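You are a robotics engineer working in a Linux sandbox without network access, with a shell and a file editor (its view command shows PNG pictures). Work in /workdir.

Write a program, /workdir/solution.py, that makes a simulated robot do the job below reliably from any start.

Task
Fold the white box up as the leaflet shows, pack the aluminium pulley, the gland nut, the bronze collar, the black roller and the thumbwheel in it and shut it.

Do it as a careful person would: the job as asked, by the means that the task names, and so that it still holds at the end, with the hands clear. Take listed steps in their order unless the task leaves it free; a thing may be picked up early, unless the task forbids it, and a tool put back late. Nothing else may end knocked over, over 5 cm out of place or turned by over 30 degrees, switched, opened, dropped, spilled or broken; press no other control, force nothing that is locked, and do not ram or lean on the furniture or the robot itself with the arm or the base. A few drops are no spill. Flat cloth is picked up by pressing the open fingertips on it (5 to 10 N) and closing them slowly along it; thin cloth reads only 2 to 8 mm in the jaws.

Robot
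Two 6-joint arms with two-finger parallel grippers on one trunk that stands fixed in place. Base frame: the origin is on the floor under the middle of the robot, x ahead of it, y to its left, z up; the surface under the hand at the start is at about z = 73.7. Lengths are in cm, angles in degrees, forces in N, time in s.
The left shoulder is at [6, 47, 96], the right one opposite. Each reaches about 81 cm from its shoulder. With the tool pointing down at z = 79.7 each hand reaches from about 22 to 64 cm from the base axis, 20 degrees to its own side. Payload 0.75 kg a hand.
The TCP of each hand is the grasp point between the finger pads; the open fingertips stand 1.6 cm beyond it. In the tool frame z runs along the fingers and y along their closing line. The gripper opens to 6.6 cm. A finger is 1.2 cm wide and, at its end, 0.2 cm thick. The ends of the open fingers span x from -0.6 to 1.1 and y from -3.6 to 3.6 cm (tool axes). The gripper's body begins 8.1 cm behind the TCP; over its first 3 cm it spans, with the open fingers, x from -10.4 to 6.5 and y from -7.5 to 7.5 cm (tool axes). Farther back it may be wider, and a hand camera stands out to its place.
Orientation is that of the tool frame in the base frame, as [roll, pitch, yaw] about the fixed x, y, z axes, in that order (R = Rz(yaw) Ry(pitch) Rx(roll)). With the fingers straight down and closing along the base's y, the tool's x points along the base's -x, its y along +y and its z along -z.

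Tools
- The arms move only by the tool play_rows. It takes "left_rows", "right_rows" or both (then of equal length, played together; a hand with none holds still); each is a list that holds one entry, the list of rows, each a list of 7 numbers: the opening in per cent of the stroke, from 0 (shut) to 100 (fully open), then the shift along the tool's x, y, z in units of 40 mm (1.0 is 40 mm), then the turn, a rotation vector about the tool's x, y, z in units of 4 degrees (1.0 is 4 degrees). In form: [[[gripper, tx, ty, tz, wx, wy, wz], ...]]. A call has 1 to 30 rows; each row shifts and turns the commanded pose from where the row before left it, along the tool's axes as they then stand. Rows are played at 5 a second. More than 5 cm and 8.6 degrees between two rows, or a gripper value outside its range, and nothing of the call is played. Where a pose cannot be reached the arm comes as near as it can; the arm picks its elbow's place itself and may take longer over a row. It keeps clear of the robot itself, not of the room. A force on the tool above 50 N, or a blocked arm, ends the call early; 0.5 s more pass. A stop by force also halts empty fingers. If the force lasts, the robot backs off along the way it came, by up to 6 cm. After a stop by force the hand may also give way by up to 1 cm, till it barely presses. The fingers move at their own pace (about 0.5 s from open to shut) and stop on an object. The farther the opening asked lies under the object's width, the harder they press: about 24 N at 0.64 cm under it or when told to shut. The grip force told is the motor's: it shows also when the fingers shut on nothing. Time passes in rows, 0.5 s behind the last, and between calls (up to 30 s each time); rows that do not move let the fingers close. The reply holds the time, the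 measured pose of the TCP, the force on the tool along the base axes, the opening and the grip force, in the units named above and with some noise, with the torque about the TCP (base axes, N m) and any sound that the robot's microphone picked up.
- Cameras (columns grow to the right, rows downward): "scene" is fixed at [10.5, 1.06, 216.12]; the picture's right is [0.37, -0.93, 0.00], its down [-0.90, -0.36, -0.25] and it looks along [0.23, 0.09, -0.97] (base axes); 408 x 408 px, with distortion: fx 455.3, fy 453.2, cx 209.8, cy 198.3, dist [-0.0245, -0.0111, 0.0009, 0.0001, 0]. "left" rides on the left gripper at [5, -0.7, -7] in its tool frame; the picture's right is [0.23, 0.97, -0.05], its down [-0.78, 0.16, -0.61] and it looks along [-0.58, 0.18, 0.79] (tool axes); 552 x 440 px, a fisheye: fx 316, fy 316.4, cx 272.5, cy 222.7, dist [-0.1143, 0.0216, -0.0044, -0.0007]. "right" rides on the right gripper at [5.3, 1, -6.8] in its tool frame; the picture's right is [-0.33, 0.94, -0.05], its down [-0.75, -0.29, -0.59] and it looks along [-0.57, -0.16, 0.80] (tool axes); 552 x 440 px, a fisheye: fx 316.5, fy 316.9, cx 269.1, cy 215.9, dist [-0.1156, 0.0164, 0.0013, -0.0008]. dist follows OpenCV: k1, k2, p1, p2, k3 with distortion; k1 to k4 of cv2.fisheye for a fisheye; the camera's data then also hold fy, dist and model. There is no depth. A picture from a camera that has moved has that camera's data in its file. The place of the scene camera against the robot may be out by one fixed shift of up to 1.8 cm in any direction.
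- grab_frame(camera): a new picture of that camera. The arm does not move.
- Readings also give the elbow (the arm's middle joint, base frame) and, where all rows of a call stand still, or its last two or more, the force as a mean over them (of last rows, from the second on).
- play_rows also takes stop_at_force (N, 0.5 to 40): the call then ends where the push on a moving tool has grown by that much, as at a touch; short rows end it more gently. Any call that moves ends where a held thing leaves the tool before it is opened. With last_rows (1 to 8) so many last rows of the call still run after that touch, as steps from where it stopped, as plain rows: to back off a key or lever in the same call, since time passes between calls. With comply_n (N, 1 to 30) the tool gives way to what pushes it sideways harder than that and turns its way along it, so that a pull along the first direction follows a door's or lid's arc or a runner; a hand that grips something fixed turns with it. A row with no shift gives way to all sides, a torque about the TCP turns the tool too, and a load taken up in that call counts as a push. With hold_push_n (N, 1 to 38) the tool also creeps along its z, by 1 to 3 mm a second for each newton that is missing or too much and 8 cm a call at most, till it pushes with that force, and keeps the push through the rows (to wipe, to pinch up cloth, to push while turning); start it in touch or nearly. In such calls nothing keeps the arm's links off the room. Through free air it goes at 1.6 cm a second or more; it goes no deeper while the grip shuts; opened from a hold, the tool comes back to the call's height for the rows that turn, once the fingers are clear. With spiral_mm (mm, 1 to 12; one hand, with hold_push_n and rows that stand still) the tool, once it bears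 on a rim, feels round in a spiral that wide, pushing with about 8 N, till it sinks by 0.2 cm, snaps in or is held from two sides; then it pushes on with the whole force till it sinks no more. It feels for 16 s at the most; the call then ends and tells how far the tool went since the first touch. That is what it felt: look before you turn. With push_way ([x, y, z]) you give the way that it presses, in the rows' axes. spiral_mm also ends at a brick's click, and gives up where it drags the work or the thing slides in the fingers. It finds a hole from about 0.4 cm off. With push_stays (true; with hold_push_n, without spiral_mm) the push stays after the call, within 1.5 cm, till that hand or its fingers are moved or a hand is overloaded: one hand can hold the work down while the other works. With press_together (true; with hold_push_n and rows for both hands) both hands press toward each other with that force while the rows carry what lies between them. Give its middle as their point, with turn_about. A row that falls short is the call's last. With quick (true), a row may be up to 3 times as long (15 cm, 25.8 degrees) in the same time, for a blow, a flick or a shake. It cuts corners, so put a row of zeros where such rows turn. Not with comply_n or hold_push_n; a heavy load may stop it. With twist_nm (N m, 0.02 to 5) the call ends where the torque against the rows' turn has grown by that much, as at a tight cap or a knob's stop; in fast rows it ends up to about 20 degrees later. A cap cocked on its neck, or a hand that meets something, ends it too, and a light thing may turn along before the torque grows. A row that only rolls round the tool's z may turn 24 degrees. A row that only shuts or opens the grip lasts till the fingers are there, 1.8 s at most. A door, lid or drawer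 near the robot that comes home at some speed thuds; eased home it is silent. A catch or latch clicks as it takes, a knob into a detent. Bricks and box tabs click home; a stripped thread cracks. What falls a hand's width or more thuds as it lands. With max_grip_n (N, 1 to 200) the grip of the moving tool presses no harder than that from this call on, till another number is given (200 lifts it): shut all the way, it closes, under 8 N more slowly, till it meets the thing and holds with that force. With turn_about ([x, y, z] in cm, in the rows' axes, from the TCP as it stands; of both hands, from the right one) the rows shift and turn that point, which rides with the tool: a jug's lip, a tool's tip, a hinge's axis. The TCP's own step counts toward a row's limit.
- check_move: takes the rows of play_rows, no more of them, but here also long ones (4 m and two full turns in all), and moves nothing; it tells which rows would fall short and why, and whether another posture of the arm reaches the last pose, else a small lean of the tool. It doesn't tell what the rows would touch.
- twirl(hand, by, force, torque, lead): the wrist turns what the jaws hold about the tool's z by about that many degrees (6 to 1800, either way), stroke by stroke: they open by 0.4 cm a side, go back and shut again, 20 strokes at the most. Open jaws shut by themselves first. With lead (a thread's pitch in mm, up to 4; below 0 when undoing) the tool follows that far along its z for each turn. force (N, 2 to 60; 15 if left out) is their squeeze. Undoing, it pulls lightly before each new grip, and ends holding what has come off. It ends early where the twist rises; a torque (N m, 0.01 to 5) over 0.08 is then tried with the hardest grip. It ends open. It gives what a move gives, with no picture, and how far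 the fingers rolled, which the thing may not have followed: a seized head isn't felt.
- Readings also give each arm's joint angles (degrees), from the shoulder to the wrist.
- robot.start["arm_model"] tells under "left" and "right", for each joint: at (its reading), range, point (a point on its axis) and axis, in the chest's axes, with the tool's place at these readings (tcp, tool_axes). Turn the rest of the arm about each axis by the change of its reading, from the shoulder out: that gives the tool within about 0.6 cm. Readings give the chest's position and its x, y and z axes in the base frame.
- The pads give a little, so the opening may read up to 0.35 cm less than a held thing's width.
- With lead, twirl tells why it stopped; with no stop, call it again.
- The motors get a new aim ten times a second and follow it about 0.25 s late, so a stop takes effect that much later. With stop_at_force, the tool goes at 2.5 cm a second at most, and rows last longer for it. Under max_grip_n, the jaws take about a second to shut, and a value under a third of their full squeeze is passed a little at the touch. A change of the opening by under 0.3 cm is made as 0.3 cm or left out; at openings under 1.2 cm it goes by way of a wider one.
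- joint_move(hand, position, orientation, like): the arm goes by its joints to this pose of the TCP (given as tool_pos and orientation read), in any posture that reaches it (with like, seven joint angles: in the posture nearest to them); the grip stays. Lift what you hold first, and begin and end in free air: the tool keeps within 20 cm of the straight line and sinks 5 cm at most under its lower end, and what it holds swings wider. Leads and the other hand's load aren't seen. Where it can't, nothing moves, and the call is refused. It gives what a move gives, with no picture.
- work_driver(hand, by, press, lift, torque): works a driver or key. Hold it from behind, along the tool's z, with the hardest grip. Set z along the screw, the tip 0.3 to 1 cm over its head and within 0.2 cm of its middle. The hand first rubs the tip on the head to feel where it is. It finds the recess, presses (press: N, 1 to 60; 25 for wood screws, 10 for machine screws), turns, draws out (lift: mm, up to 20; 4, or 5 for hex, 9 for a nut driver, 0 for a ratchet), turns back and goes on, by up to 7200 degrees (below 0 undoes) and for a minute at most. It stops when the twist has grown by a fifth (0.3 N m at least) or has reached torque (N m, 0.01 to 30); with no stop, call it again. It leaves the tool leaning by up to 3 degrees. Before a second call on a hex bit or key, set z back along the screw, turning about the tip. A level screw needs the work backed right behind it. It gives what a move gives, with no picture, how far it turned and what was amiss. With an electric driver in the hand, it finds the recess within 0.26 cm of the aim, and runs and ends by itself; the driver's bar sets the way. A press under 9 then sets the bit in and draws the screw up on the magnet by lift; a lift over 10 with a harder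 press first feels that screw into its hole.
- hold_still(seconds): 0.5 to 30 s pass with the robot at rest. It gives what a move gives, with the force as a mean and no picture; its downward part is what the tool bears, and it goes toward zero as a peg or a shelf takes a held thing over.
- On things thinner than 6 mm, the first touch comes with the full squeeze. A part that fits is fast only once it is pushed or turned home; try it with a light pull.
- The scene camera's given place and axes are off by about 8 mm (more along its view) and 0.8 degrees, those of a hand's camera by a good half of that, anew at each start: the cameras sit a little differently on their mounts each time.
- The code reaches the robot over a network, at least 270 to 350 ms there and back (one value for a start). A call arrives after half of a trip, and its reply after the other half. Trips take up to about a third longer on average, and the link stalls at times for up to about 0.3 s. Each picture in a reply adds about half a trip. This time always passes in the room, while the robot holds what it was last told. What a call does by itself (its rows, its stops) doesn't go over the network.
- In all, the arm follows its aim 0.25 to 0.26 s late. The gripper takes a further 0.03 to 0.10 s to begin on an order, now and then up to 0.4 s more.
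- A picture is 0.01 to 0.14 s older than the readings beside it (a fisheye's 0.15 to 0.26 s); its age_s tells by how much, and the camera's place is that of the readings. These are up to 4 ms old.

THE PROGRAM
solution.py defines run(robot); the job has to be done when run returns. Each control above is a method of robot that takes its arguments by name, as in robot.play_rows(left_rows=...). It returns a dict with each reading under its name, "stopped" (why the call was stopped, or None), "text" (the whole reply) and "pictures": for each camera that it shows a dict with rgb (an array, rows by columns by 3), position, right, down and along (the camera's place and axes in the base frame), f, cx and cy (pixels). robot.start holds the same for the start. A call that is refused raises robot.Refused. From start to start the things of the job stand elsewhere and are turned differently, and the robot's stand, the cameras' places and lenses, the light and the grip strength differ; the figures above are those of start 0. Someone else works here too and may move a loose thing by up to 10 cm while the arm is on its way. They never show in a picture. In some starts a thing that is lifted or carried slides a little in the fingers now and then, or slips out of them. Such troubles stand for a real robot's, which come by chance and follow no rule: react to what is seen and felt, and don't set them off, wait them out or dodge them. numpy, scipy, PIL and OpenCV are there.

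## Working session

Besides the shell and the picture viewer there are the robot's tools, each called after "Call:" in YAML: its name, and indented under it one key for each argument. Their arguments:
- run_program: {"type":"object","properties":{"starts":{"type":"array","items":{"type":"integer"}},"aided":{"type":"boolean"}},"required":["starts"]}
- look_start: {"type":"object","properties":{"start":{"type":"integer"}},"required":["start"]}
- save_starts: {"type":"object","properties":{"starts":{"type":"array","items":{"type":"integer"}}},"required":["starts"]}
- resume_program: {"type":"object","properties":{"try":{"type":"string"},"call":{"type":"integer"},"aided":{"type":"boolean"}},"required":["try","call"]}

Start 0 reads:
time_s: 0.0
left_tool_pos: [37.7, 17.84, 98.06]
left_orientation: [179.1, -1.0, 179.8]
left_ft_force: [0.5, 0.0, -0.3]
left_wrist_torque: [0.04, 0.0, -0.01]
left_width: 6.59
left_grip_force: 0.0
left_joint angles: [42.6, 16.0, 0.0, 84.0, 0.0, 81.4, 42.4]
left_elbow: [16.3, 37.5, 123.19]
right_tool_pos: [32.52, -13.76, 103.94]
right_orientation: [-179.0, -0.8, -179.6]
right_ft_force: [-0.2, -0.9, 0.0]
right_wrist_torque: [0.02, 0.01, 0.01]
right_width: 6.59
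right_grip_force: 0.1
right_joint angles: [51.4, 13.9, 0.0, 75.7, 0.0, 91.7, 51.0]
right_elbow: [14.1, -36.79, 123.7]
chest position: [-0.01, 0.01, 96.01]
chest axes: [[1.0, 0.0, 0.0], [0.0, 1.0, 0.0], [0.0, 0.0, 1.0]]
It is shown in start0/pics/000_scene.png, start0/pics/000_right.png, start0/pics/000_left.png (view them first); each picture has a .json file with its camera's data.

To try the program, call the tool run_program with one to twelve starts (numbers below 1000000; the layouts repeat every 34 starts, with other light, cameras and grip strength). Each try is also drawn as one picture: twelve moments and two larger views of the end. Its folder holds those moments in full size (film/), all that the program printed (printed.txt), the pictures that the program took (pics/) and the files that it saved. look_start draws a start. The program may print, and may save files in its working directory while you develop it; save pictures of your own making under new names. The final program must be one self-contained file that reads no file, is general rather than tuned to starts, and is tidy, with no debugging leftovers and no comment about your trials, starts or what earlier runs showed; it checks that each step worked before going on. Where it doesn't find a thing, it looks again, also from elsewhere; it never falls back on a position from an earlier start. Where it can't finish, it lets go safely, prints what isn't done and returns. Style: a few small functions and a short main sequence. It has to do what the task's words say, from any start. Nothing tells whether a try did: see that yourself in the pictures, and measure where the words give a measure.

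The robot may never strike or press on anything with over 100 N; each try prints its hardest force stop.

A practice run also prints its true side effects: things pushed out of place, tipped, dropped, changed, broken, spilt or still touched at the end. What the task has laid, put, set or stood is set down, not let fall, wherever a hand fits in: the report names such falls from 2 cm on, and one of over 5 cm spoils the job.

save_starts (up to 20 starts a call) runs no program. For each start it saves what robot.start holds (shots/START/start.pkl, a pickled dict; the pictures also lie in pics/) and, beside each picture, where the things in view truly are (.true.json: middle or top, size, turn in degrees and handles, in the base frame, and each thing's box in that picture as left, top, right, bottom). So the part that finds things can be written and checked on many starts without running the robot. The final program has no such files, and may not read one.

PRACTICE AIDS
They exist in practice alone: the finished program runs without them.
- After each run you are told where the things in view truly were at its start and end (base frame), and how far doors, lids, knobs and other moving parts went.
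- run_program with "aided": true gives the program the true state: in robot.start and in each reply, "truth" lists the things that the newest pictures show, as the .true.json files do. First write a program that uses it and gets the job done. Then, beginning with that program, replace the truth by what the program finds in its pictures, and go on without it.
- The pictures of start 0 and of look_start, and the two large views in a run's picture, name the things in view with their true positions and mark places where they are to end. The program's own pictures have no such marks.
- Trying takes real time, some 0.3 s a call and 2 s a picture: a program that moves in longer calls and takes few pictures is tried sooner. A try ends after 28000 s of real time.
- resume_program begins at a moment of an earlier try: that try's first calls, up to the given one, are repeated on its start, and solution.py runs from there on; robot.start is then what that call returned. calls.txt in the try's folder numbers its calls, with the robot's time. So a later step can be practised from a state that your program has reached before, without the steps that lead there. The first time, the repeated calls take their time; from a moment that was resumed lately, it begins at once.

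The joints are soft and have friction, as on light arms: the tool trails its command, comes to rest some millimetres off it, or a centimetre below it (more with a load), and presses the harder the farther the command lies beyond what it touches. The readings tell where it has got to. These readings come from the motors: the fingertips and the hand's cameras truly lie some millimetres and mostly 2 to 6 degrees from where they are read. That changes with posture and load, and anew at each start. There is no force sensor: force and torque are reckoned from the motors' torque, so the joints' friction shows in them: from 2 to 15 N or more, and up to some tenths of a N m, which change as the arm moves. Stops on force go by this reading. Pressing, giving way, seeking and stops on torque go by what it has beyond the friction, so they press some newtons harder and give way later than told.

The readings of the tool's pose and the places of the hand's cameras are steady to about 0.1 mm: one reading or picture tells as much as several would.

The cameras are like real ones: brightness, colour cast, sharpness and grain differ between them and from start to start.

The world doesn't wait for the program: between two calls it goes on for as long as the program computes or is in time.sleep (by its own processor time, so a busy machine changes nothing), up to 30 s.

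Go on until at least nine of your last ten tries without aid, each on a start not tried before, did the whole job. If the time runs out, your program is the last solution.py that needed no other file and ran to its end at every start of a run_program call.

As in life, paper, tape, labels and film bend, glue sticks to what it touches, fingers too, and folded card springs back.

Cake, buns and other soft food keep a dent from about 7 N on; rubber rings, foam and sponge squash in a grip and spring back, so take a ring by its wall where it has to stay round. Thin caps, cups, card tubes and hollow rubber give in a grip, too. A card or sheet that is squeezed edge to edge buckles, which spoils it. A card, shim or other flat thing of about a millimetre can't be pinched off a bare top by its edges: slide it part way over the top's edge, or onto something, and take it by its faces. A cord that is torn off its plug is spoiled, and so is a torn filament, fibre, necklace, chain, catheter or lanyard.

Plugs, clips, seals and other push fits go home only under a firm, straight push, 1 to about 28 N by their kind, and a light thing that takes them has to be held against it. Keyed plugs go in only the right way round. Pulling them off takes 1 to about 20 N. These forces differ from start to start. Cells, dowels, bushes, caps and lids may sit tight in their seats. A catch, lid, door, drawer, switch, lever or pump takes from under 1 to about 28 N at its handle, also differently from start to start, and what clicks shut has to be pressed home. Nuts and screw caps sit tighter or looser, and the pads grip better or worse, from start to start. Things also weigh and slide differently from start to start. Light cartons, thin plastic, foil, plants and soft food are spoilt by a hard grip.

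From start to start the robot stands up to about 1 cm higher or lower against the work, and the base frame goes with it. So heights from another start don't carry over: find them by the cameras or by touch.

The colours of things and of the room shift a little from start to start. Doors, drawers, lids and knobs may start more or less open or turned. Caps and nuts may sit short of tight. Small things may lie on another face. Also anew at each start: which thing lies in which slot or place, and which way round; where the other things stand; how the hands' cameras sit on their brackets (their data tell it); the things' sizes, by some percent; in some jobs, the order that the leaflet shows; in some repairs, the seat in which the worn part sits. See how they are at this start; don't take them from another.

```bash
cd /workdir && ls -laR . | head -50 && cat start0/pics/*.json && nproc && free -g && python3 -c "import cv2, scipy, numpy; print(cv2.__version__, scipy.__version__, numpy.__version__)"
```

```text
.:
total 16
drwxr-xr-x  4 agent agent 4096 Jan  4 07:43 .
drwxr-xr-x 22 root  root  4096 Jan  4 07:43 ..
drwxr-xr-x  2 agent agent 4096 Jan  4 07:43 pics
drwxr-xr-x  3 agent agent 4096 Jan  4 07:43 start0

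./pics:
total 8
drwxr-xr-x 2 agent agent 4096 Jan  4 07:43 .
drwxr-xr-x 4 agent agent 4096 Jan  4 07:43 ..

./start0:
total 12
drwxr-xr-x 3 agent agent 4096 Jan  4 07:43 .
drwxr-xr-x 4 agent agent 4096 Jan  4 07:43 ..
drwxr-xr-x 2 agent agent 4096 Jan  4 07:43 pics

./start0/pics:
total 1012
drwxr-xr-x 2 agent agent   4096 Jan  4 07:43 .
drwxr-xr-x 3 agent agent   4096 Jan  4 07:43 ..
-rw-r--r-- 1 agent agent    273 Jan  1  1970 000_left.json
-rw-r--r-- 1 agent agent 375048 Jan  1  1970 000_left.png
-rw-r--r-- 1 agent agent    275 Jan  1  1970 000_right.json
-rw-r--r-- 1 agent agent 370976 Jan  1  1970 000_right.png
-rw-r--r-- 1 agent agent    272 Jan  1  1970 000_scene.json
-rw-r--r-- 1 agent agent 265001 Jan  1  1970 000_scene.png
{"position": [32.93, 17.09, 105.15], "right": [-0.2301, 0.9706, 0.0707], "down": [0.7911, 0.1443, 0.5944], "along": [0.5668, 0.1927, -0.801], "f": 316.0, "cx": 272.5, "cy": 222.7, "fy": 316.4, "dist": [-0.1143, 0.0216, -0.0044, -0.0007], "model": "fisheye", "age_s": 0.223}{"position": [27.32, -12.64, 110.86], "right": [0.3253, 0.9452, 0.0252], "down": [0.7586, -0.2769, 0.5897], "along": [0.5644, -0.1728, -0.8072], "f": 316.5, "cx": 269.1, "cy": 215.9, "fy": 316.9, "dist": [-0.1156, 0.0164, 0.0013, -0.0008], "model": "fisheye", "age_s": 0.235}{"position": [10.5, 1.06, 216.12], "right": [0.3731, -0.9278, 0.0], "down": [-0.898, -0.3612, -0.2512], "along": [0.2331, 0.0937, -0.9679], "f": 455.3, "cx": 209.8, "cy": 198.3, "fy": 453.2, "dist": [-0.0245, -0.0111, 0.0009, 0.0001, 0], "model": "radial", "age_s": 0.081}2
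               total        used        free      shared  buff/cache   available
Mem:               3           0           3           0           0           3
Swap:              0           0           0
4.12.0 1.16.1 2.3.5
```

View /workdir/start0/pics/000_scene.png

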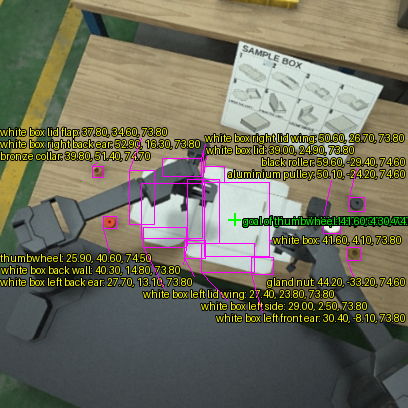

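View /workdir/start0/pics/000_right.png

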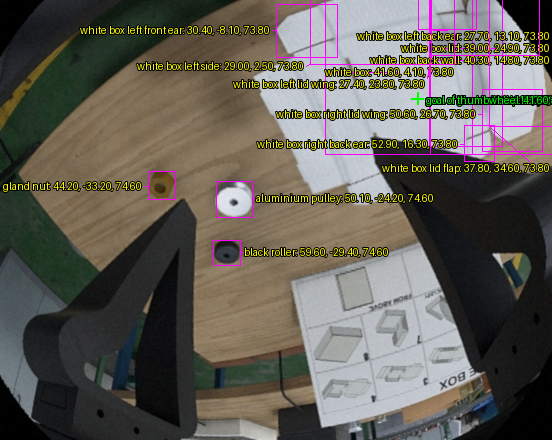

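View /workdir/start0/pics/000_left.png

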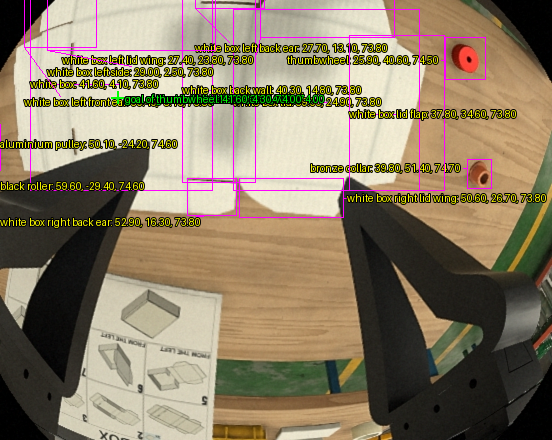

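Call:
save_starts:
  starts: [0,1,2,3,4,5,6,7,8,9,10,11,12,13,14,15,16,17,18,19]

```text
shots/0: start.pkl, pics/000_scene.true.json, pics/000_right.true.json, pics/000_left.true.json
shots/1: start.pkl, pics/000_scene.true.json, pics/000_right.true.json, pics/000_left.true.json
shots/2: start.pkl, pics/000_scene.true.json, pics/000_right.true.json, pics/000_left.true.json
shots/3: start.pkl, pics/000_scene.true.json, pics/000_right.true.json, pics/000_left.true.json
shots/4: start.pkl, pics/000_scene.true.json, pics/000_right.true.json, pics/000_left.true.json
shots/5: start.pkl, pics/000_scene.true.json, pics/000_right.true.json, pics/000_left.true.json
shots/6: start.pkl, pics/000_scene.true.json, pics/000_right.true.json, pics/000_left.true.json
shots/7: start.pkl, pics/000_scene.true.json, pics/000_right.true.json, pics/000_left.true.json
shots/8: start.pkl, pics/000_scene.true.json, pics/000_right.true.json, pics/000_left.true.json
shots/9: start.pkl, pics/000_scene.true.json, pics/000_right.true.json, pics/000_left.true.json
shots/10: start.pkl, pics/000_scene.true.json, pics/000_right.true.json, pics/000_left.true.json
shots/11: start.pkl, pics/000_scene.true.json, pics/000_right.true.json, pics/000_left.true.json
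shots/12: start.pkl, pics/000_scene.true.json, pics/000_right.true.json, pics/000_left.true.json
shots/13: start.pkl, pics/000_scene.true.json, pics/000_right.true.json, pics/000_left.true.json
shots/14: start.pkl, pics/000_scene.true.json, pics/000_right.true.json, pics/000_left.true.json
shots/15: start.pkl, pics/000_scene.true.json, pics/000_right.true.json, pics/000_left.true.json
shots/16: start.pkl, pics/000_scene.true.json, pics/000_right.true.json, pics/000_left.true.json
shots/17: start.pkl, pics/000_scene.true.json, pics/000_right.true.json, pics/000_left.true.json
shots/18: start.pkl, pics/000_scene.true.json, pics/000_right.true.json, pics/000_left.true.json
shots/19: start.pkl, pics/000_scene.true.json, pics/000_right.true.json, pics/000_left.true.json
```

Call:
look_start:
  start: 1

```text
time_s: 0.0
left_tool_pos: [28.35, 5.63, 106.72]
left_orientation: [178.8, -0.7, 179.7]
left_ft_force: [-0.5, 0.3, 0.7]
left_wrist_torque: [0.03, -0.03, 0.0]
left_width: 6.59
left_grip_force: 0.1
left_joint angles: [61.6, 25.1, 0.0, 53.3, 0.1, 103.0, 61.3]
left_elbow: [14.59, 31.11, 120.59]
right_tool_pos: [36.23, -20.74, 104.96]
right_orientation: [-179.2, -1.1, -179.8]
right_ft_force: [-0.2, -0.2, 0.8]
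right_wrist_torque: [-0.04, 0.0, 0.02]
right_width: 6.59
right_grip_force: 0.0
right_joint angles: [40.9, 8.8, 0.0, 80.8, 0.1, 91.7, 40.7]
right_elbow: [13.91, -40.11, 124.7]
chest position: [0.0, -0.0, 96.01]
chest axes: [[1.0, 0.0003, 0.0], [-0.0003, 1.0, 0.0], [0.0, 0.0, 1.0]]
pictures: runs/002_start1/pics/000_scene.png, runs/002_start1/pics/000_right.png, runs/002_start1/pics/000_left.png
```

```bash
cd /workdir && ls -R shots/0 runs; python3 -c "
import json
for c in ['scene','left']:
    d=json.load(open(f'shots/0/pics/000_{c}.true.json'))
    print(type(d))
    for x in (d if isinstance(d,list) else d.items()): print(x)
import pickle
s=pickle.load(open('shots/0/start.pkl','rb'))
for k,v in s.items():
    if k!='pictures': print(k,v)
print({k:(v.shape if k=='rgb' else v) for k,v in s['pictures']['left'].items()})
"
```

```text
runs:
002_start1

runs/002_start1:
pics

runs/002_start1/pics:
000_left.json
000_left.png
000_right.json
000_right.png
000_scene.json
000_scene.png

shots/0:
pics
start.pkl

shots/0/pics:
000_left.json
000_left.png
000_left.true.json
000_right.json
000_right.png
000_right.true.json
000_scene.json
000_scene.png
000_scene.true.json
<class 'dict'>
('time_s', 0.0)
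('things', [{'name': 'white box', 'centre': [41.6, 4.1, 73.8], 'size': [20.3, 16.3, 0.3], 'yaw': 7.0, 'tilt': 0, 'foot_top_z': [73.7, 74.0], 'box': [204, 182, 269, 256]}, {'name': 'aluminium pulley', 'centre': [50.1, -24.2, 74.6], 'size': [5.0, 5.0, 1.8], 'yaw': -140.0, 'tilt': 0, 'foot_top_z': [73.7, 75.5], 'box': [323, 217, 340, 233]}, {'name': 'white box inside', 'top': [41.6, 4.3, 74.0], 'size': [17.6, 12.6], 'yaw': 7.0}, {'name': 'gland nut', 'centre': [44.2, -33.2, 74.6], 'size': [3.4, 3.9, 1.8], 'yaw': 104.0, 'tilt': 0, 'foot_top_z': [73.7, 75.5], 'box': [347, 247, 360, 260]}, {'name': 'bronze collar', 'centre': [39.8, 51.4, 74.7], 'size': [3.8, 3.8, 2.0], 'yaw': -133.0, 'tilt': 0, 'foot_top_z': [73.7, 75.7], 'box': [92, 166, 103, 177]}, {'name': 'black roller', 'centre': [59.6, -29.4, 74.6], 'size': [4.2, 4.2, 1.8], 'yaw': 151.0, 'tilt': 0, 'foot_top_z': [73.7, 75.5], 'box': [349, 197, 364, 211]}, {'name': 'thumbwheel', 'centre': [25.9, 40.6, 74.5], 'size': [3.6, 3.6, 1.7], 'yaw': 42.0, 'tilt': 0, 'foot_top_z': [73.7, 75.4], 'box': [103, 216, 116, 228]}, {'name': 'white box back wall', 'centre': [40.3, 14.8, 73.8], 'moves': 'turns', 'axis': [0.99, 0.12, 0.0], 'pivot': [40.6, 12.2, 73.8], 'now': -0.0, 'shut_open': [90.0, 0.0], 'box': [187, 179, 219, 243]}, {'name': 'white box lid', 'centre': [39.0, 24.9, 73.8], 'moves': 'turns', 'axis': [0.99, 0.12, 0.0], 'pivot': [40.0, 17.3, 73.8], 'now': 0.0, 'shut_open': [90.0, 0.0], 'box': [141, 183, 202, 238]}, {'name': 'white box left back ear', 'centre': [27.7, 13.1, 73.8], 'handles': [[28.5, 15.4, 73.8]], 'moves': 'turns', 'axis': [0.99, 0.12, 0.0], 'pivot': [28.0, 10.3, 73.8], 'now': 0.0, 'shut_open': [90.0, 0.0], 'box': [184, 240, 205, 258]}, {'name': 'white box left lid wing', 'centre': [27.4, 23.8, 73.8], 'handles': [[25.7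, 24.7, 73.8]], 'moves': 'turns', 'axis': [-0.12, 0.99, 0.0], 'pivot': [29.4, 23.7, 73.8], 'now': 0.0, 'shut_open': [90.0, 0.0], 'box': [143, 227, 186, 247]}, {'name': 'white box right back ear', 'centre': [52.9, 16.3, 73.8], 'handles': [[52.2, 18.4, 73.8]], 'moves': 'turns', 'axis': [0.99, 0.12, 0.0], 'pivot': [53.3, 13.5, 73.8], 'now': 0.0, 'shut_open': [90.0, 0.0], 'box': [203, 166, 224, 182]}, {'name': 'white box right lid wing', 'centre': [50.6, 26.7, 73.8], 'handles': [[51.9, 28.0, 73.8]], 'moves': 'turns', 'axis': [0.12, -0.99, 0.0], 'pivot': [48.7, 26.1, 73.8], 'now': 0.0, 'shut_open': [90.0, 0.0], 'box': [162, 158, 201, 176]}, {'name': 'white box lid flap', 'centre': [37.8, 34.6, 73.8], 'handles': [[37.6, 35.9, 73.8]], 'moves': 'turns', 'axis': [0.99, 0.12, 0.0], 'pivot': [38.1, 32.5, 73.8], 'now': 0.0, 'shut_open': [90.0, 0.0], 'box': [129, 170, 154, 224]}, {'name': 'white box left side', 'centre': [29.0, 2.5, 73.8], 'moves': 'turns', 'axis': [-0.12, 0.99, 0.0], 'pivot': [31.6, 2.9, 73.8], 'now': 0.0, 'shut_open': [90.0, 0.0], 'box': [201, 243, 254, 272]}, {'name': 'white box left front ear', 'centre': [30.4, -8.1, 73.8], 'handles': [[31.7, -10.3, 73.8]], 'moves': 'turns', 'axis': [-0.99, -0.12, 0.0], 'pivot': [29.9, -5.2, 73.8], 'now': -0.0, 'shut_open': [90.0, 0.0], 'box': [251, 257, 273, 274]}])
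<class 'dict'>
('time_s', 0.0)
('things', [{'name': 'white box', 'centre': [41.6, 4.1, 73.8], 'size': [20.3, 16.3, 0.3], 'yaw': 7.0, 'tilt': 0, 'foot_top_z': [73.7, 74.0], 'box': [30, -17, 212, 190]}, {'name': 'aluminium pulley', 'centre': [50.1, -24.2, 74.6], 'size': [5.0, 5.0, 1.8], 'yaw': -140.0, 'tilt': 0, 'foot_top_z': [73.7, 75.5], 'box': [-29, 124, 0, 170]}, {'name': 'white box inside', 'top': [41.6, 4.3, 74.0], 'size': [17.6, 12.6], 'yaw': 7.0}, {'name': 'gland nut', 'centre': [44.2, -33.2, 74.6], 'size': [3.4, 3.9, 1.8], 'yaw': 104.0, 'tilt': 0, 'foot_top_z': [73.7, 75.5]}, {'name': 'bronze collar', 'centre': [39.8, 51.4, 74.7], 'size': [3.8, 3.8, 2.0], 'yaw': -133.0, 'tilt': 0, 'foot_top_z': [73.7, 75.7], 'box': [467, 159, 491, 188]}, {'name': 'black roller', 'centre': [59.6, -29.4, 74.6], 'size': [4.2, 4.2, 1.8], 'yaw': 151.0, 'tilt': 0, 'foot_top_z': [73.7, 75.5], 'box': [-28, 179, -13, 196]}, {'name': 'thumbwheel', 'centre': [25.9, 40.6, 74.5], 'size': [3.6, 3.6, 1.7], 'yaw': 42.0, 'tilt': 0, 'foot_top_z': [73.7, 75.4], 'box': [445, 37, 485, 79]}, {'name': 'white box back wall', 'centre': [40.3, 14.8, 73.8], 'moves': 'turns', 'axis': [0.99, 0.12, 0.0], 'pivot': [40.6, 12.2, 73.8], 'now': -0.0, 'shut_open': [90.0, 0.0], 'box': [182, -1, 255, 182]}, {'name': 'white box lid', 'centre': [39.0, 24.9, 73.8], 'moves': 'turns', 'axis': [0.99, 0.12, 0.0], 'pivot': [40.0, 17.3, 73.8], 'now': 0.0, 'shut_open': [90.0, 0.0], 'box': [233, 9, 419, 190]}, {'name': 'white box left back ear', 'centre': [27.7, 13.1, 73.8], 'handles': [[28.5, 15.4, 73.8]], 'moves': 'turns', 'axis': [0.99, 0.12, 0.0], 'pivot': [28.0, 10.3, 73.8], 'now': 0.0, 'shut_open': [90.0, 0.0], 'box': [195, -39, 264, 8]}, {'name': 'white box left lid wing', 'centre': [27.4, 23.8, 73.8], 'handles': [[25.7,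 24.7, 73.8]], 'moves': 'turns', 'axis': [-0.12, 0.99, 0.0], 'pivot': [29.4, 23.7, 73.8], 'now': 0.0, 'shut_open': [90.0, 0.0], 'box': [260, -19, 394, 37]}, {'name': 'white box right back ear', 'centre': [52.9, 16.3, 73.8], 'handles': [[52.2, 18.4, 73.8]], 'moves': 'turns', 'axis': [0.99, 0.12, 0.0], 'pivot': [53.3, 13.5, 73.8], 'now': 0.0, 'shut_open': [90.0, 0.0], 'box': [187, 178, 236, 215]}, {'name': 'white box right lid wing', 'centre': [50.6, 26.7, 73.8], 'handles': [[51.9, 28.0, 73.8]], 'moves': 'turns', 'axis': [0.12, -0.99, 0.0], 'pivot': [48.7, 26.1, 73.8], 'now': 0.0, 'shut_open': [90.0, 0.0], 'box': [239, 178, 343, 217]}, {'name': 'white box lid flap', 'centre': [37.8, 34.6, 73.8], 'handles': [[37.6, 35.9, 73.8]], 'moves': 'turns', 'axis': [0.99, 0.12, 0.0], 'pivot': [38.1, 32.5, 73.8], 'now': 0.0, 'shut_open': [90.0, 0.0], 'box': [349, 35, 444, 190]}, {'name': 'white box left side', 'centre': [29.0, 2.5, 73.8], 'moves': 'turns', 'axis': [-0.12, 0.99, 0.0], 'pivot': [31.6, 2.9, 73.8], 'now': 0.0, 'shut_open': [90.0, 0.0], 'box': [47, -53, 215, 50]}, {'name': 'white box left front ear', 'centre': [30.4, -8.1, 73.8], 'handles': [[31.7, -10.3, 73.8]], 'moves': 'turns', 'axis': [-0.99, -0.12, 0.0], 'pivot': [29.9, -5.2, 73.8], 'now': -0.0, 'shut_open': [90.0, 0.0], 'box': [24, -24, 96, 47]}])
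stopped None
text time_s: 0.0
left_tool_pos: [37.7, 17.84, 98.06]
left_orientation: [179.1, -1.0, 179.8]
left_ft_force: [0.5, 0.0, -0.3]
left_wrist_torque: [0.04, 0.0, -0.01]
left_width: 6.59
left_grip_force: 0.0
left_joint angles: [42.6, 16.0, 0.0, 84.0, 0.0, 81.4, 42.4]
left_elbow: [16.3, 37.5, 123.19]
right_tool_pos: [32.52, -13.76, 103.94]
right_orientation: [-179.0, -0.8, -179.6]
right_ft_force: [-0.2, -0.9, 0.0]
right_wrist_torque: [0.02, 0.01, 0.01]
right_width: 6.59
right_grip_force: 0.1
right_joint angles: [51.4, 13.9, 0.0, 75.7, 0.0, 91.7, 51.0]
right_elbow: [14.1, -36.79, 123.7]
chest position: [-0.01, 0.01, 96.01]
chest axes: [[1.0, 0.0, 0.0], [0.0, 1.0, 0.0], [0.0, 0.0, 1.0]]
time_s 0.0
left_tool_pos [37.7, 17.84, 98.06]
left_orientation [179.1, -1.0, 179.8]
left_ft_force [0.5, 0.0, -0.3]
left_wrist_torque [0.04, 0.0, -0.01]
left_width 6.59
left_grip_force 0.0
left_joint angles [42.6, 16.0, 0.0, 84.0, 0.0, 81.4, 42.4]
left_elbow [16.3, 37.5, 123.19]
right_tool_pos [32.52, -13.76, 103.94]
right_orientation [-179.0, -0.8, -179.6]
right_ft_force [-0.2, -0.9, 0.0]
right_wrist_torque [0.02, 0.01, 0.01]
right_width 6.59
right_grip_force 0.1
right_joint angles [51.4, 13.9, 0.0, 75.7, 0.0, 91.7, 51.0]
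right_elbow [14.1, -36.79, 123.7]
chest position [-0.01, 0.01, 96.01]
chest axes [[1.0, 0.0, 0.0], [0.0, 1.0, 0.0], [0.0, 0.0, 1.0]]
arm_model {'left': {'at': [42.61, 15.99, 0.0, 83.96, -0.01, 81.44, 42.35], 'range': [[-175.0, 175.0], [-104.0, 70.0], [0.0, 0.0], [2.0, 178.0], [-175.0, 175.0], [-105.0, 126.0], [-175.0, 175.0]], 'point': [[6.0, 47.0, -4.81], [6.0, 47.0, 0.0], [6.0, 47.0, 0.0], [16.3, 37.53, 27.2], [30.8, 24.19, 23.74], [38.04, 17.53, 22.02], [37.86, 17.7, 11.54]], 'axis': [[0.0, 0.0, -1.0], [0.677, 0.736, 0.0], [0.0, 0.0, 0.0], [0.677, 0.736, 0.0], [-0.725, 0.6668, 0.1728], [0.677, 0.736, 0.0002], [0.0177, -0.0165, 0.9997]], 'slides': [False, False, False, False, False, False, False], 'tcp': [37.7, 17.86, 2.05], 'tool_axes': [[-0.9998, 0.0035, 0.017], [0.0038, 0.9999, 0.0165], [-0.0169, 0.0165, -0.9997]]}, 'right': {'at': [51.41, 13.93, 0.0, 75.67, 0.03, 91.73, 51.0], 'range': [[-175.0, 175.0], [-104.0, 70.0], [0.0, 0.0], [2.0, 178.0], [-175.0, 175.0], [-105.0, 126.0], [-175.0, 175.0]], 'point': [[6.0, -47.0, -4.8], [6.0, -47.0, 0.0], [6.0, -47.0, 0.0], [14.11, -36.84, 27.68], [26.59, -21.21, 27.83], [32.82, -13.39, 27.9], [32.67, -13.58, 17.42]], 'axis': [[0.0, 0.0, 1.0], [-0.7816, 0.6238, 0.0], [0.0, 0.0, 0.0], [-0.7816, 0.6238, 0.0], [0.6238, 0.7816, 0.0071], [-0.7816, 0.6238, 0.0005], [-0.0149, -0.0178, -0.9997]], 'slides': [False, False, False, False, False, False, False], 'tcp': [32.53, -13.75, 7.93], 'tool_axes': [[-0.9999, -0.0061, 0.0142], [-0.0064, 0.9998, -0.0177], [-0.0141, -0.0178, -0.9997]]}}
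{'position': array([ 32.93,  17.09, 105.15]), 'right': array([-0.2301,  0.9706,  0.0707]), 'down': array([0.7911, 0.1443, 0.5944]), 'along': array([ 0.5668,  0.1927, -0.801 ]), 'f': 316.0, 'cx': 272.5, 'cy': 222.7, 'fy': 316.4, 'dist': array([-0.1143,  0.0216, -0.0044, -0.0007]), 'model': 'fisheye', 'age_s': 0.223, 'rgb': (440, 552, 3)}
```

View /workdir/runs/002_start1/pics/000_scene.png

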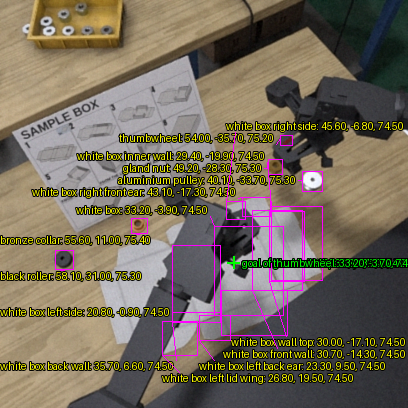

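Call:
save_starts:
  starts: [20,21,22,23,24,25,26,27,28,29,30,31,32,33,34,35,36,68,69,102]

```text
shots/20: start.pkl, pics/000_scene.true.json, pics/000_right.true.json, pics/000_left.true.json
shots/21: start.pkl, pics/000_scene.true.json, pics/000_right.true.json, pics/000_left.true.json
shots/22: start.pkl, pics/000_scene.true.json, pics/000_right.true.json, pics/000_left.true.json
shots/23: start.pkl, pics/000_scene.true.json, pics/000_right.true.json, pics/000_left.true.json
shots/24: start.pkl, pics/000_scene.true.json, pics/000_right.true.json, pics/000_left.true.json
shots/25: start.pkl, pics/000_scene.true.json, pics/000_right.true.json, pics/000_left.true.json
shots/26: start.pkl, pics/000_scene.true.json, pics/000_right.true.json, pics/000_left.true.json
shots/27: start.pkl, pics/000_scene.true.json, pics/000_right.true.json, pics/000_left.true.json
shots/28: start.pkl, pics/000_scene.true.json, pics/000_right.true.json, pics/000_left.true.json
shots/29: start.pkl, pics/000_scene.true.json, pics/000_right.true.json, pics/000_left.true.json
shots/30: start.pkl, pics/000_scene.true.json, pics/000_right.true.json, pics/000_left.true.json
shots/31: start.pkl, pics/000_scene.true.json, pics/000_right.true.json, pics/000_left.true.json
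shots/32: start.pkl, pics/000_scene.true.json, pics/000_right.true.json, pics/000_left.true.json
shots/33: start.pkl, pics/000_scene.true.json, pics/000_right.true.json, pics/000_left.true.json
shots/34: start.pkl, pics/000_scene.true.json, pics/000_right.true.json, pics/000_left.true.json
shots/35: start.pkl, pics/000_scene.true.json, pics/000_right.true.json, pics/000_left.true.json
shots/36: start.pkl, pics/000_scene.true.json, pics/000_right.true.json, pics/000_left.true.json
shots/68: start.pkl, pics/000_scene.true.json, pics/000_right.true.json, pics/000_left.true.json
shots/69: start.pkl, pics/000_scene.true.json, pics/000_right.true.json, pics/000_left.true.json
shots/102: start.pkl, pics/000_scene.true.json, pics/000_right.true.json, pics/000_left.true.json
```

```bash
cd /workdir && mkdir -p tmp && cat > tmp/survey.py <<'E'
import json,glob,os,cv2,numpy as np
S=sorted(int(d) for d in os.listdir('shots'))
names=set()
for s in S:
    T={}
    for c in ['scene','left','right']:
        for t in json.load(open(f'shots/{s}/pics/000_{c}.true.json'))['things']: T[t['name']]=t
    names|=set(T)
    b=T['white box']
    cam=json.load(open(f'shots/{s}/pics/000_scene.json'))
    print(s,b['centre'],b['size'],b['yaw'],T['white box inside']['size'],'cam',cam['position'],cam['f'],cv2.imread(f'shots/{s}/pics/000_scene.png').shape)
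    print('     ',[(n[:8],T[n]['centre'][:2],T[n]['size']) for n in T if not n.startswith('white box')])
print(names)
for k in range(0,len(S),12):
    ims=[cv2.resize(cv2.imread(f'shots/{s}/pics/000_scene.png'),(408,408)) for s in S[k:k+12]]
    for im,s in zip(ims,S[k:k+12]): cv2.putText(im,str(s),(5,20),0,0.7,(0,255,255),2)
    while len(ims)<12: ims.append(ims[0]*0)
    cv2.imwrite(f'tmp/m{k//12}.png',np.vstack([np.hstack(ims[i:i+4]) for i in (0,4,8)]))
E
python3 tmp/survey.py
```

```text
0 [41.6, 4.1, 73.8] [20.3, 16.3, 0.3] 7.0 [17.6, 12.6] cam [10.5, 1.06, 216.12] 455.3 (408, 408, 3)
      [('aluminiu', [50.1, -24.2], [5.0, 5.0, 1.8]), ('gland nu', [44.2, -33.2], [3.4, 3.9, 1.8]), ('bronze c', [39.8, 51.4], [3.8, 3.8, 2.0]), ('black ro', [59.6, -29.4], [4.2, 4.2, 1.8]), ('thumbwhe', [25.9, 40.6], [3.6, 3.6, 1.7])]
1 [33.2, -3.9, 74.5] [20.3, 16.3, 0.3] -13.0 [17.6, 12.6] cam [12.85, 16.8, 175.78] 420.2 (408, 408, 3)
      [('aluminiu', [40.1, -33.7], [5.0, 5.0, 1.8]), ('gland nu', [49.2, -28.3], [3.4, 3.9, 1.8]), ('bronze c', [55.6, 11.0], [3.8, 3.8, 2.0]), ('black ro', [58.1, 31.0], [4.2, 4.2, 1.8]), ('thumbwhe', [54.0, -35.7], [3.6, 3.6, 1.7])]
2 [43.5, -9.0, 73.6] [20.3, 16.3, 0.3] 3.0 [17.6, 12.6] cam [-1.34, -6.33, 205.76] 526.3 (408, 408, 3)
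      [('aluminiu', [35.1, 35.2], [5.0, 5.0, 1.8]), ('gland nu', [46.6, -33.7], [3.4, 3.9, 1.8]), ('bronze c', [60.1, 27.3], [3.8, 3.8, 2.0]), ('black ro', [39.0, -37.5], [4.2, 4.2, 1.8]), ('thumbwhe', [32.3, -27.4], [3.6, 3.6, 1.7])]
3 [43.1, -11.1, 74.4] [20.3, 16.3, 0.3] -12.0 [17.6, 12.6] cam [19.59, -10.87, 178.51] 417.5 (408, 408, 3)
      [('aluminiu', [46.3, -41.5], [5.0, 5.0, 1.8]), ('gland nu', [39.3, -45.7], [3.4, 3.9, 1.8]), ('bronze c', [65.8, -35.8], [3.8, 3.8, 2.0]), ('black ro', [36.2, 22.5], [4.2, 4.2, 1.8]), ('thumbwhe', [52.8, 24.6], [3.6, 3.6, 1.7])]
4 [46.2, -4.8, 73.2] [20.3, 16.3, 0.3] 2.0 [17.6, 12.6] cam [-5.43, -13.02, 221.04] 389.1 (408, 408, 3)
      [('aluminiu', [39.5, -33.7], [5.0, 5.0, 1.8]), ('gland nu', [44.6, 39.0], [3.4, 3.9, 1.8]), ('bronze c', [55.7, -25.5], [3.8, 3.8, 2.0]), ('black ro', [27.8, 40.8], [4.2, 4.2, 1.8]), ('thumbwhe', [66.2, -30.1], [3.6, 3.6, 1.7])]
5 [44.8, 9.7, 73.8] [20.3, 16.3, 0.3] 41.0 [17.6, 12.6] cam [3.47, 20.71, 209.51] 542.2 (408, 408, 3)
      [('aluminiu', [44.2, -32.3], [5.0, 5.0, 1.8]), ('gland nu', [61.1, 39.1], [3.4, 3.9, 1.8]), ('bronze c', [34.8, -21.5], [3.8, 3.8, 2.0]), ('black ro', [53.9, 30.7], [4.2, 4.2, 1.8]), ('thumbwhe', [62.3, -18.6], [3.6, 3.6, 1.7])]
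6 [45.9, -7.3, 75.0] [20.3, 16.3, 0.3] -12.0 [17.6, 12.6] cam [11.94, 7.96, 169.94] 369.4 (408, 408, 3)
      [('aluminiu', [49.5, 29.7], [5.0, 5.0, 1.8]), ('gland nu', [67.1, 29.7], [3.4, 3.9, 1.8]), ('bronze c', [51.9, -31.8], [3.8, 3.8, 2.0]), ('black ro', [43.7, -30.3], [4.2, 4.2, 1.8]), ('thumbwhe', [35.3, -26.7], [3.6, 3.6, 1.7])]
7 [46.7, -8.4, 75.0] [20.3, 16.3, 0.3] 19.0 [17.6, 12.6] cam [27.07, -6.14, 175.9] 353.9 (408, 408, 3)
      [('aluminiu', [40.4, -39.7], [5.0, 5.0, 1.8]), ('gland nu', [63.0, -30.2], [3.4, 3.9, 1.8]), ('bronze c', [52.4, 31.1], [3.8, 3.8, 2.0]), ('black ro', [40.5, -30.4], [4.2, 4.2, 1.8]), ('thumbwhe', [49.7, 36.7], [3.6, 3.6, 1.7])]
8 [42.7, 7.3, 74.7] [20.3, 16.3, 0.3] -13.0 [17.6, 12.6] cam [13.82, 16.4, 174.15] 355.3 (408, 408, 3)
      [('aluminiu', [47.4, 45.8], [5.0, 5.0, 1.8]), ('gland nu', [45.3, -24.3], [3.4, 3.9, 1.8]), ('bronze c', [59.8, 39.2], [3.8, 3.8, 2.0]), ('black ro', [30.6, -29.8], [4.2, 4.2, 1.8]), ('thumbwhe', [35.3, -17.7], [3.6, 3.6, 1.7])]
9 [40.4, -12.7, 73.2] [20.3, 16.3, 0.3] 38.0 [17.6, 12.6] cam [9.04, 25.37, 204.51] 536.9 (408, 408, 3)
      [('aluminiu', [34.2, -41.2], [5.0, 5.0, 1.8]), ('gland nu', [26.8, -31.1], [3.4, 3.9, 1.8]), ('bronze c', [46.9, 26.7], [3.8, 3.8, 2.0]), ('black ro', [55.9, -37.5], [4.2, 4.2, 1.8]), ('thumbwhe', [58.3, 26.7], [3.6, 3.6, 1.7])]
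10 [43.3, 2.2, 73.2] [20.3, 16.3, 0.3] 0.0 [17.6, 12.6] cam [1.77, 8.56, 210.58] 475.5 (408, 408, 3)
      [('aluminiu', [31.8, 33.6], [5.0, 5.0, 1.8]), ('gland nu', [35.7, -20.8], [3.4, 3.9, 1.8]), ('bronze c', [32.6, 43.3], [3.8, 3.8, 2.0]), ('black ro', [51.7, -25.6], [4.2, 4.2, 1.8]), ('thumbwhe', [51.8, -33.1], [3.6, 3.6, 1.7])]
11 [44.0, 2.5, 73.7] [20.3, 16.3, 0.3] 0.0 [17.6, 12.6] cam [19.46, -73.27, 136.18] 483.4 (408, 408, 3)
      [('aluminiu', [47.5, 42.4], [5.0, 5.0, 1.8]), ('gland nu', [54.0, 37.8], [3.4, 3.9, 1.8]), ('bronze c', [40.6, -35.8], [3.8, 3.8, 2.0]), ('black ro', [67.3, -23.8], [4.2, 4.2, 1.8]), ('thumbwhe', [28.8, -24.9], [3.6, 3.6, 1.7])]
12 [43.9, 9.1, 73.3] [20.3, 16.3, 0.3] 173.0 [17.6, 12.6] cam [-2.41, -17.48, 211.11] 453.5 (408, 408, 3)
      [('aluminiu', [36.0, -40.5], [5.0, 5.0, 1.8]), ('gland nu', [42.1, -44.0], [3.4, 3.9, 1.8]), ('bronze c', [36.8, 37.7], [3.8, 3.8, 2.0]), ('black ro', [28.2, -32.1], [4.2, 4.2, 1.8]), ('thumbwhe', [58.3, 34.6], [3.6, 3.6, 1.7])]
13 [44.9, -10.0, 73.6] [20.3, 16.3, 0.3] 39.0 [17.6, 12.6] cam [-49.36, 92.85, 185.32] 521.1 (408, 408, 3)
      [('aluminiu', [37.9, -31.2], [5.0, 5.0, 1.8]), ('gland nu', [52.5, 29.3], [3.4, 3.9, 1.8]), ('bronze c', [45.8, 37.3], [3.8, 3.8, 2.0]), ('black ro', [72.0, -25.5], [4.2, 4.2, 1.8]), ('thumbwhe', [66.5, -38.7], [3.6, 3.6, 1.7])]
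14 [44.0, -3.3, 75.0] [20.3, 16.3, 0.3] 174.0 [17.6, 12.6] cam [10.66, -6.89, 190.11] 401.9 (408, 408, 3)
      [('aluminiu', [37.4, -40.9], [5.0, 5.0, 1.8]), ('gland nu', [63.5, -31.6], [3.4, 3.9, 1.8]), ('bronze c', [46.2, 26.6], [3.8, 3.8, 2.0]), ('black ro', [55.4, 40.5], [4.2, 4.2, 1.8]), ('thumbwhe', [72.4, -41.1], [3.6, 3.6, 1.7])]
15 [40.0, -10.8, 73.6] [20.3, 16.3, 0.3] 0.0 [17.6, 12.6] cam [15.66, 14.62, 177.49] 357.6 (408, 408, 3)
      [('aluminiu', [48.7, -41.0], [5.0, 5.0, 1.8]), ('gland nu', [29.0, -46.1], [3.4, 3.9, 1.8]), ('bronze c', [50.5, 33.8], [3.8, 3.8, 2.0]), ('black ro', [63.4, 38.6], [4.2, 4.2, 1.8]), ('thumbwhe', [38.4, -36.8], [3.6, 3.6, 1.7])]
16 [43.2, -6.0, 73.7] [20.3, 16.3, 0.3] 29.0 [17.6, 12.6] cam [24.09, 22.57, 173.66] 423.0 (408, 408, 3)
      [('aluminiu', [40.2, -34.8], [5.0, 5.0, 1.8]), ('gland nu', [31.4, -31.3], [3.4, 3.9, 1.8]), ('bronze c', [53.2, -29.8], [3.8, 3.8, 2.0]), ('black ro', [64.6, 8.9], [4.2, 4.2, 1.8]), ('thumbwhe', [39.7, 35.3], [3.6, 3.6, 1.7])]
17 [36.5, -3.3, 73.3] [20.3, 16.3, 0.3] -16.0 [17.6, 12.6] cam [-2.68, -1.55, 201.31] 521.1 (408, 408, 3)
      [('aluminiu', [60.9, 25.8], [5.0, 5.0, 1.8]), ('gland nu', [34.9, -27.7], [3.4, 3.9, 1.8]), ('bronze c', [47.4, -24.3], [3.8, 3.8, 2.0]), ('black ro', [27.3, 34.4], [4.2, 4.2, 1.8]), ('thumbwhe', [29.5, -28.1], [3.6, 3.6, 1.7])]
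18 [45.5, -8.2, 73.6] [20.3, 16.3, 0.3] 14.0 [17.6, 12.6] cam [-52.13, 91.78, 194.51] 536.9 (408, 408, 3)
      [('aluminiu', [49.2, 44.7], [5.0, 5.0, 1.8]), ('gland nu', [52.0, -40.8], [3.4, 3.9, 1.8]), ('bronze c', [54.2, 23.1], [3.8, 3.8, 2.0]), ('black ro', [43.3, -37.9], [4.2, 4.2, 1.8]), ('thumbwhe', [52.8, -28.3], [3.6, 3.6, 1.7])]
19 [46.4, -6.6, 73.9] [20.3, 16.3, 0.3] 15.0 [17.6, 12.6] cam [25.16, -6.31, 176.43] 355.8 (408, 408, 3)
      [('aluminiu', [32.1, -24.6], [5.0, 5.0, 1.8]), ('gland nu', [37.7, -38.6], [3.4, 3.9, 1.8]), ('bronze c', [55.6, 37.1], [3.8, 3.8, 2.0]), ('black ro', [45.6, 39.9], [4.2, 4.2, 1.8]), ('thumbwhe', [42.9, -30.7], [3.6, 3.6, 1.7])]
20 [40.8, -1.2, 73.4] [20.3, 16.3, 0.3] 6.0 [17.6, 12.6] cam [8.71, 0.07, 210.39] 514.2 (408, 408, 3)
      [('aluminiu', [61.4, -15.9], [5.0, 5.0, 1.8]), ('gland nu', [63.2, 35.4], [3.4, 3.9, 1.8]), ('bronze c', [38.9, 42.7], [3.8, 3.8, 2.0]), ('black ro', [41.6, -28.3], [4.2, 4.2, 1.8]), ('thumbwhe', [29.5, -25.7], [3.6, 3.6, 1.7])]
21 [48.3, -3.2, 74.0] [20.3, 16.3, 0.3] 3.0 [17.6, 12.6] cam [18.94, -5.61, 177.08] 321.5 (408, 408, 3)
      [('aluminiu', [47.0, -43.4], [5.0, 5.0, 1.8]), ('gland nu', [57.5, 41.1], [3.4, 3.9, 1.8]), ('bronze c', [65.6, 23.6], [3.8, 3.8, 2.0]), ('black ro', [39.5, -35.5], [4.2, 4.2, 1.8]), ('thumbwhe', [58.2, -42.9], [3.6, 3.6, 1.7])]
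22 [46.7, -14.0, 73.8] [20.3, 16.3, 0.3] 24.0 [17.6, 12.6] cam [23.01, -6.67, 181.16] 305.3 (408, 408, 3)
      [('aluminiu', [51.3, -40.4], [5.0, 5.0, 1.8]), ('gland nu', [65.5, -40.1], [3.4, 3.9, 1.8]), ('bronze c', [33.7, -34.4], [3.8, 3.8, 2.0]), ('black ro', [48.6, 20.3], [4.2, 4.2, 1.8]), ('thumbwhe', [46.4, 32.3], [3.6, 3.6, 1.7])]
23 [38.5, -10.9, 73.3] [20.3, 16.3, 0.3] 44.0 [17.6, 12.6] cam [-11.48, -3.39, 206.19] 526.3 (408, 408, 3)
      [('aluminiu', [53.2, -46.7], [5.0, 5.0, 1.8]), ('gland nu', [22.7, 31.5], [3.4, 3.9, 1.8]), ('bronze c', [46.3, -36.1], [3.8, 3.8, 2.0]), ('black ro', [57.1, -34.9], [4.2, 4.2, 1.8]), ('thumbwhe', [42.7, 21.6], [3.6, 3.6, 1.7])]
24 [47.5, -4.1, 74.3] [20.3, 16.3, 0.3] 9.0 [17.6, 12.6] cam [0.38, -0.79, 205.27] 503.2 (408, 408, 3)
      [('aluminiu', [62.8, -35.3], [5.0, 5.0, 1.8]), ('gland nu', [52.9, 30.6], [3.4, 3.9, 1.8]), ('bronze c', [49.8, -34.4], [3.8, 3.8, 2.0]), ('black ro', [40.4, -26.3], [4.2, 4.2, 1.8]), ('thumbwhe', [66.1, 35.2], [3.6, 3.6, 1.7])]
25 [44.1, -1.0, 73.2] [20.3, 16.3, 0.3] 3.0 [17.6, 12.6] cam [26.54, -9.48, 177.33] 332.1 (408, 408, 3)
      [('aluminiu', [32.0, -22.0], [5.0, 5.0, 1.8]), ('gland nu', [56.4, -35.6], [3.4, 3.9, 1.8]), ('bronze c', [58.7, 30.0], [3.8, 3.8, 2.0]), ('black ro', [56.8, -28.8], [4.2, 4.2, 1.8]), ('thumbwhe', [42.1, 38.4], [3.6, 3.6, 1.7])]
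26 [42.8, 2.3, 74.6] [20.3, 16.3, 0.3] -8.0 [17.6, 12.6] cam [10.68, 6.02, 211.01] 514.2 (408, 408, 3)
      [('aluminiu', [48.0, 50.9], [5.0, 5.0, 1.8]), ('gland nu', [56.4, -17.7], [3.4, 3.9, 1.8]), ('bronze c', [38.9, -23.7], [3.8, 3.8, 2.0]), ('black ro', [28.3, -14.6], [4.2, 4.2, 1.8]), ('thumbwhe', [66.9, 27.1], [3.6, 3.6, 1.7])]
27 [37.9, -6.2, 73.5] [20.3, 16.3, 0.3] 164.0 [17.6, 12.6] cam [25.66, 9.3, 177.14] 390.7 (408, 408, 3)
      [('aluminiu', [41.7, -40.4], [5.0, 5.0, 1.8]), ('gland nu', [32.3, 17.8], [3.4, 3.9, 1.8]), ('bronze c', [30.1, -44.7], [3.8, 3.8, 2.0]), ('black ro', [44.2, -46.6], [4.2, 4.2, 1.8]), ('thumbwhe', [59.1, -7.5], [3.6, 3.6, 1.7])]
28 [37.4, 3.2, 73.5] [20.3, 16.3, 0.3] 35.0 [17.6, 12.6] cam [2.34, -4.47, 178.28] 410.3 (408, 408, 3)
      [('aluminiu', [31.1, 38.6], [5.0, 5.0, 1.8]), ('gland nu', [39.9, 38.4], [3.4, 3.9, 1.8]), ('bronze c', [26.8, -18.7], [3.8, 3.8, 2.0]), ('black ro', [34.0, -29.8], [4.2, 4.2, 1.8]), ('thumbwhe', [57.3, -29.4], [3.6, 3.6, 1.7])]
29 [32.9, -18.2, 73.9] [20.3, 16.3, 0.3] -11.0 [17.6, 12.6] cam [18.26, -19.21, 174.48] 350.8 (408, 408, 3)
      [('aluminiu', [35.7, 22.8], [5.0, 5.0, 1.8]), ('gland nu', [54.5, 19.8], [3.4, 3.9, 1.8]), ('bronze c', [32.5, -49.8], [3.8, 3.8, 2.0]), ('black ro', [28.3, -42.8], [4.2, 4.2, 1.8]), ('thumbwhe', [48.0, -38.6], [3.6, 3.6, 1.7])]
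30 [35.9, -4.0, 73.4] [20.3, 16.3, 0.3] 1.0 [17.6, 12.6] cam [-21.19, 29.12, 154.66] 325.7 (408, 408, 3)
      [('aluminiu', [28.9, -34.8], [5.0, 5.0, 1.8]), ('gland nu', [50.5, 39.0], [3.4, 3.9, 1.8]), ('bronze c', [56.7, -38.1], [3.8, 3.8, 2.0]), ('black ro', [39.8, 32.3], [4.2, 4.2, 1.8]), ('thumbwhe', [49.5, -32.0], [3.6, 3.6, 1.7]), ('leaflet', [63.9, 8.0], [42.0, 19.3, 26.5])]
31 [45.8, -13.9, 74.4] [20.3, 16.3, 0.3] -155.0 [17.6, 12.6] cam [26.09, -17.46, 178.46] 401.0 (408, 408, 3)
      [('aluminiu', [61.9, -45.5], [5.0, 5.0, 1.8]), ('gland nu', [36.1, 15.5], [3.4, 3.9, 1.8]), ('bronze c', [33.7, -41.3], [3.8, 3.8, 2.0]), ('black ro', [43.6, 13.7], [4.2, 4.2, 1.8]), ('thumbwhe', [37.7, -47.1], [3.6, 3.6, 1.7])]
32 [44.4, 8.6, 74.2] [20.3, 16.3, 0.3] 16.0 [17.6, 12.6] cam [-6.78, 29.61, 202.29] 526.3 (408, 408, 3)
      [('aluminiu', [42.2, -21.2], [5.0, 5.0, 1.8]), ('gland nu', [60.3, 32.2], [3.4, 3.9, 1.8]), ('bronze c', [27.7, -11.3], [3.8, 3.8, 2.0]), ('black ro', [40.8, 47.7], [4.2, 4.2, 1.8]), ('thumbwhe', [56.1, -10.6], [3.6, 3.6, 1.7])]
33 [36.2, -4.0, 73.9] [20.3, 16.3, 0.3] -14.0 [17.6, 12.6] cam [-33.06, -82.75, 209.92] 536.9 (408, 408, 3)
      [('aluminiu', [41.4, 38.1], [5.0, 5.0, 1.8]), ('gland nu', [23.5, 44.4], [3.4, 3.9, 1.8]), ('bronze c', [31.3, -27.0], [3.8, 3.8, 2.0]), ('black ro', [54.8, -20.8], [4.2, 4.2, 1.8]), ('thumbwhe', [45.8, -26.6], [3.6, 3.6, 1.7])]
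34 [41.6, 4.1, 73.8] [20.3, 16.3, 0.3] 7.0 [17.6, 12.6] cam [26.07, 7.96, 183.53] 340.0 (408, 408, 3)
      [('aluminiu', [50.1, -24.2], [5.0, 5.0, 1.8]), ('gland nu', [44.2, -33.2], [3.4, 3.9, 1.8]), ('bronze c', [39.8, 51.4], [3.8, 3.8, 2.0]), ('black ro', [59.6, -29.4], [4.2, 4.2, 1.8]), ('thumbwhe', [25.9, 40.6], [3.6, 3.6, 1.7])]
35 [33.2, -3.9, 74.5] [20.3, 16.3, 0.3] -13.0 [17.6, 12.6] cam [17.69, 12.76, 177.62] 421.4 (408, 408, 3)
      [('aluminiu', [40.1, -33.7], [5.0, 5.0, 1.8]), ('gland nu', [49.2, -28.3], [3.4, 3.9, 1.8]), ('bronze c', [55.6, 10.9], [3.8, 3.8, 2.0]), ('black ro', [58.1, 31.0], [4.2, 4.2, 1.8]), ('thumbwhe', [54.0, -35.7], [3.6, 3.6, 1.7])]
36 [43.5, -9.0, 73.6] [20.3, 16.3, 0.3] 3.0 [17.6, 12.6] cam [19.31, 4.23, 175.34] 333.8 (408, 408, 3)
      [('aluminiu', [35.1, 35.2], [5.0, 5.0, 1.8]), ('gland nu', [46.6, -33.7], [3.4, 3.9, 1.8]), ('bronze c', [60.1, 27.3], [3.8, 3.8, 2.0]), ('black ro', [39.0, -37.5], [4.2, 4.2, 1.8]), ('thumbwhe', [32.3, -27.4], [3.6, 3.6, 1.7])]
68 [41.6, 4.1, 73.8] [20.3, 16.3, 0.3] 7.0 [17.6, 12.6] cam [0.84, 14.4, 176.58] 364.3 (408, 408, 3)
      [('aluminiu', [50.1, -24.2], [5.0, 5.0, 1.8]), ('gland nu', [44.2, -33.2], [3.4, 3.9, 1.8]), ('bronze c', [39.8, 51.4], [3.8, 3.8, 2.0]), ('black ro', [59.6, -29.4], [4.2, 4.2, 1.8]), ('thumbwhe', [25.9, 40.6], [3.6, 3.6, 1.7])]
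69 [33.2, -3.9, 74.5] [20.3, 16.3, 0.3] -13.0 [17.6, 12.6] cam [17.2, 22.34, 175.43] 432.0 (408, 408, 3)
      [('aluminiu', [40.1, -33.7], [5.0, 5.0, 1.8]), ('gland nu', [49.2, -28.3], [3.4, 3.9, 1.8]), ('bronze c', [55.6, 11.0], [3.8, 3.8, 2.0]), ('black ro', [58.1, 31.0], [4.2, 4.2, 1.8]), ('thumbwhe', [54.0, -35.7], [3.6, 3.6, 1.7])]
102 [41.6, 4.1, 73.8] [20.3, 16.3, 0.3] 7.0 [17.6, 12.6] cam [8.15, -21.92, 211.96] 436.2 (408, 408, 3)
      [('aluminiu', [50.1, -24.2], [5.0, 5.0, 1.8]), ('gland nu', [44.2, -33.2], [3.4, 3.9, 1.8]), ('bronze c', [39.8, 51.4], [3.8, 3.8, 2.0]), ('black ro', [59.6, -29.4], [4.2, 4.2, 1.8]), ('thumbwhe', [25.9, 40.6], [3.6, 3.6, 1.7])]
{'white box left lid wing', 'white box lid flap', 'white box wall top', 'white box right lid wing', 'black roller', 'white box', 'white box right back ear', 'white box front wall', 'white box lid', 'white box left back ear', 'aluminium pulley', 'leaflet', 'white box inner wall', 'white box left side', 'white box right side', 'white box left front ear', 'bronze collar', 'white box right front ear', 'thumbwheel', 'gland nut', 'white box back wall', 'white box inside'}
```

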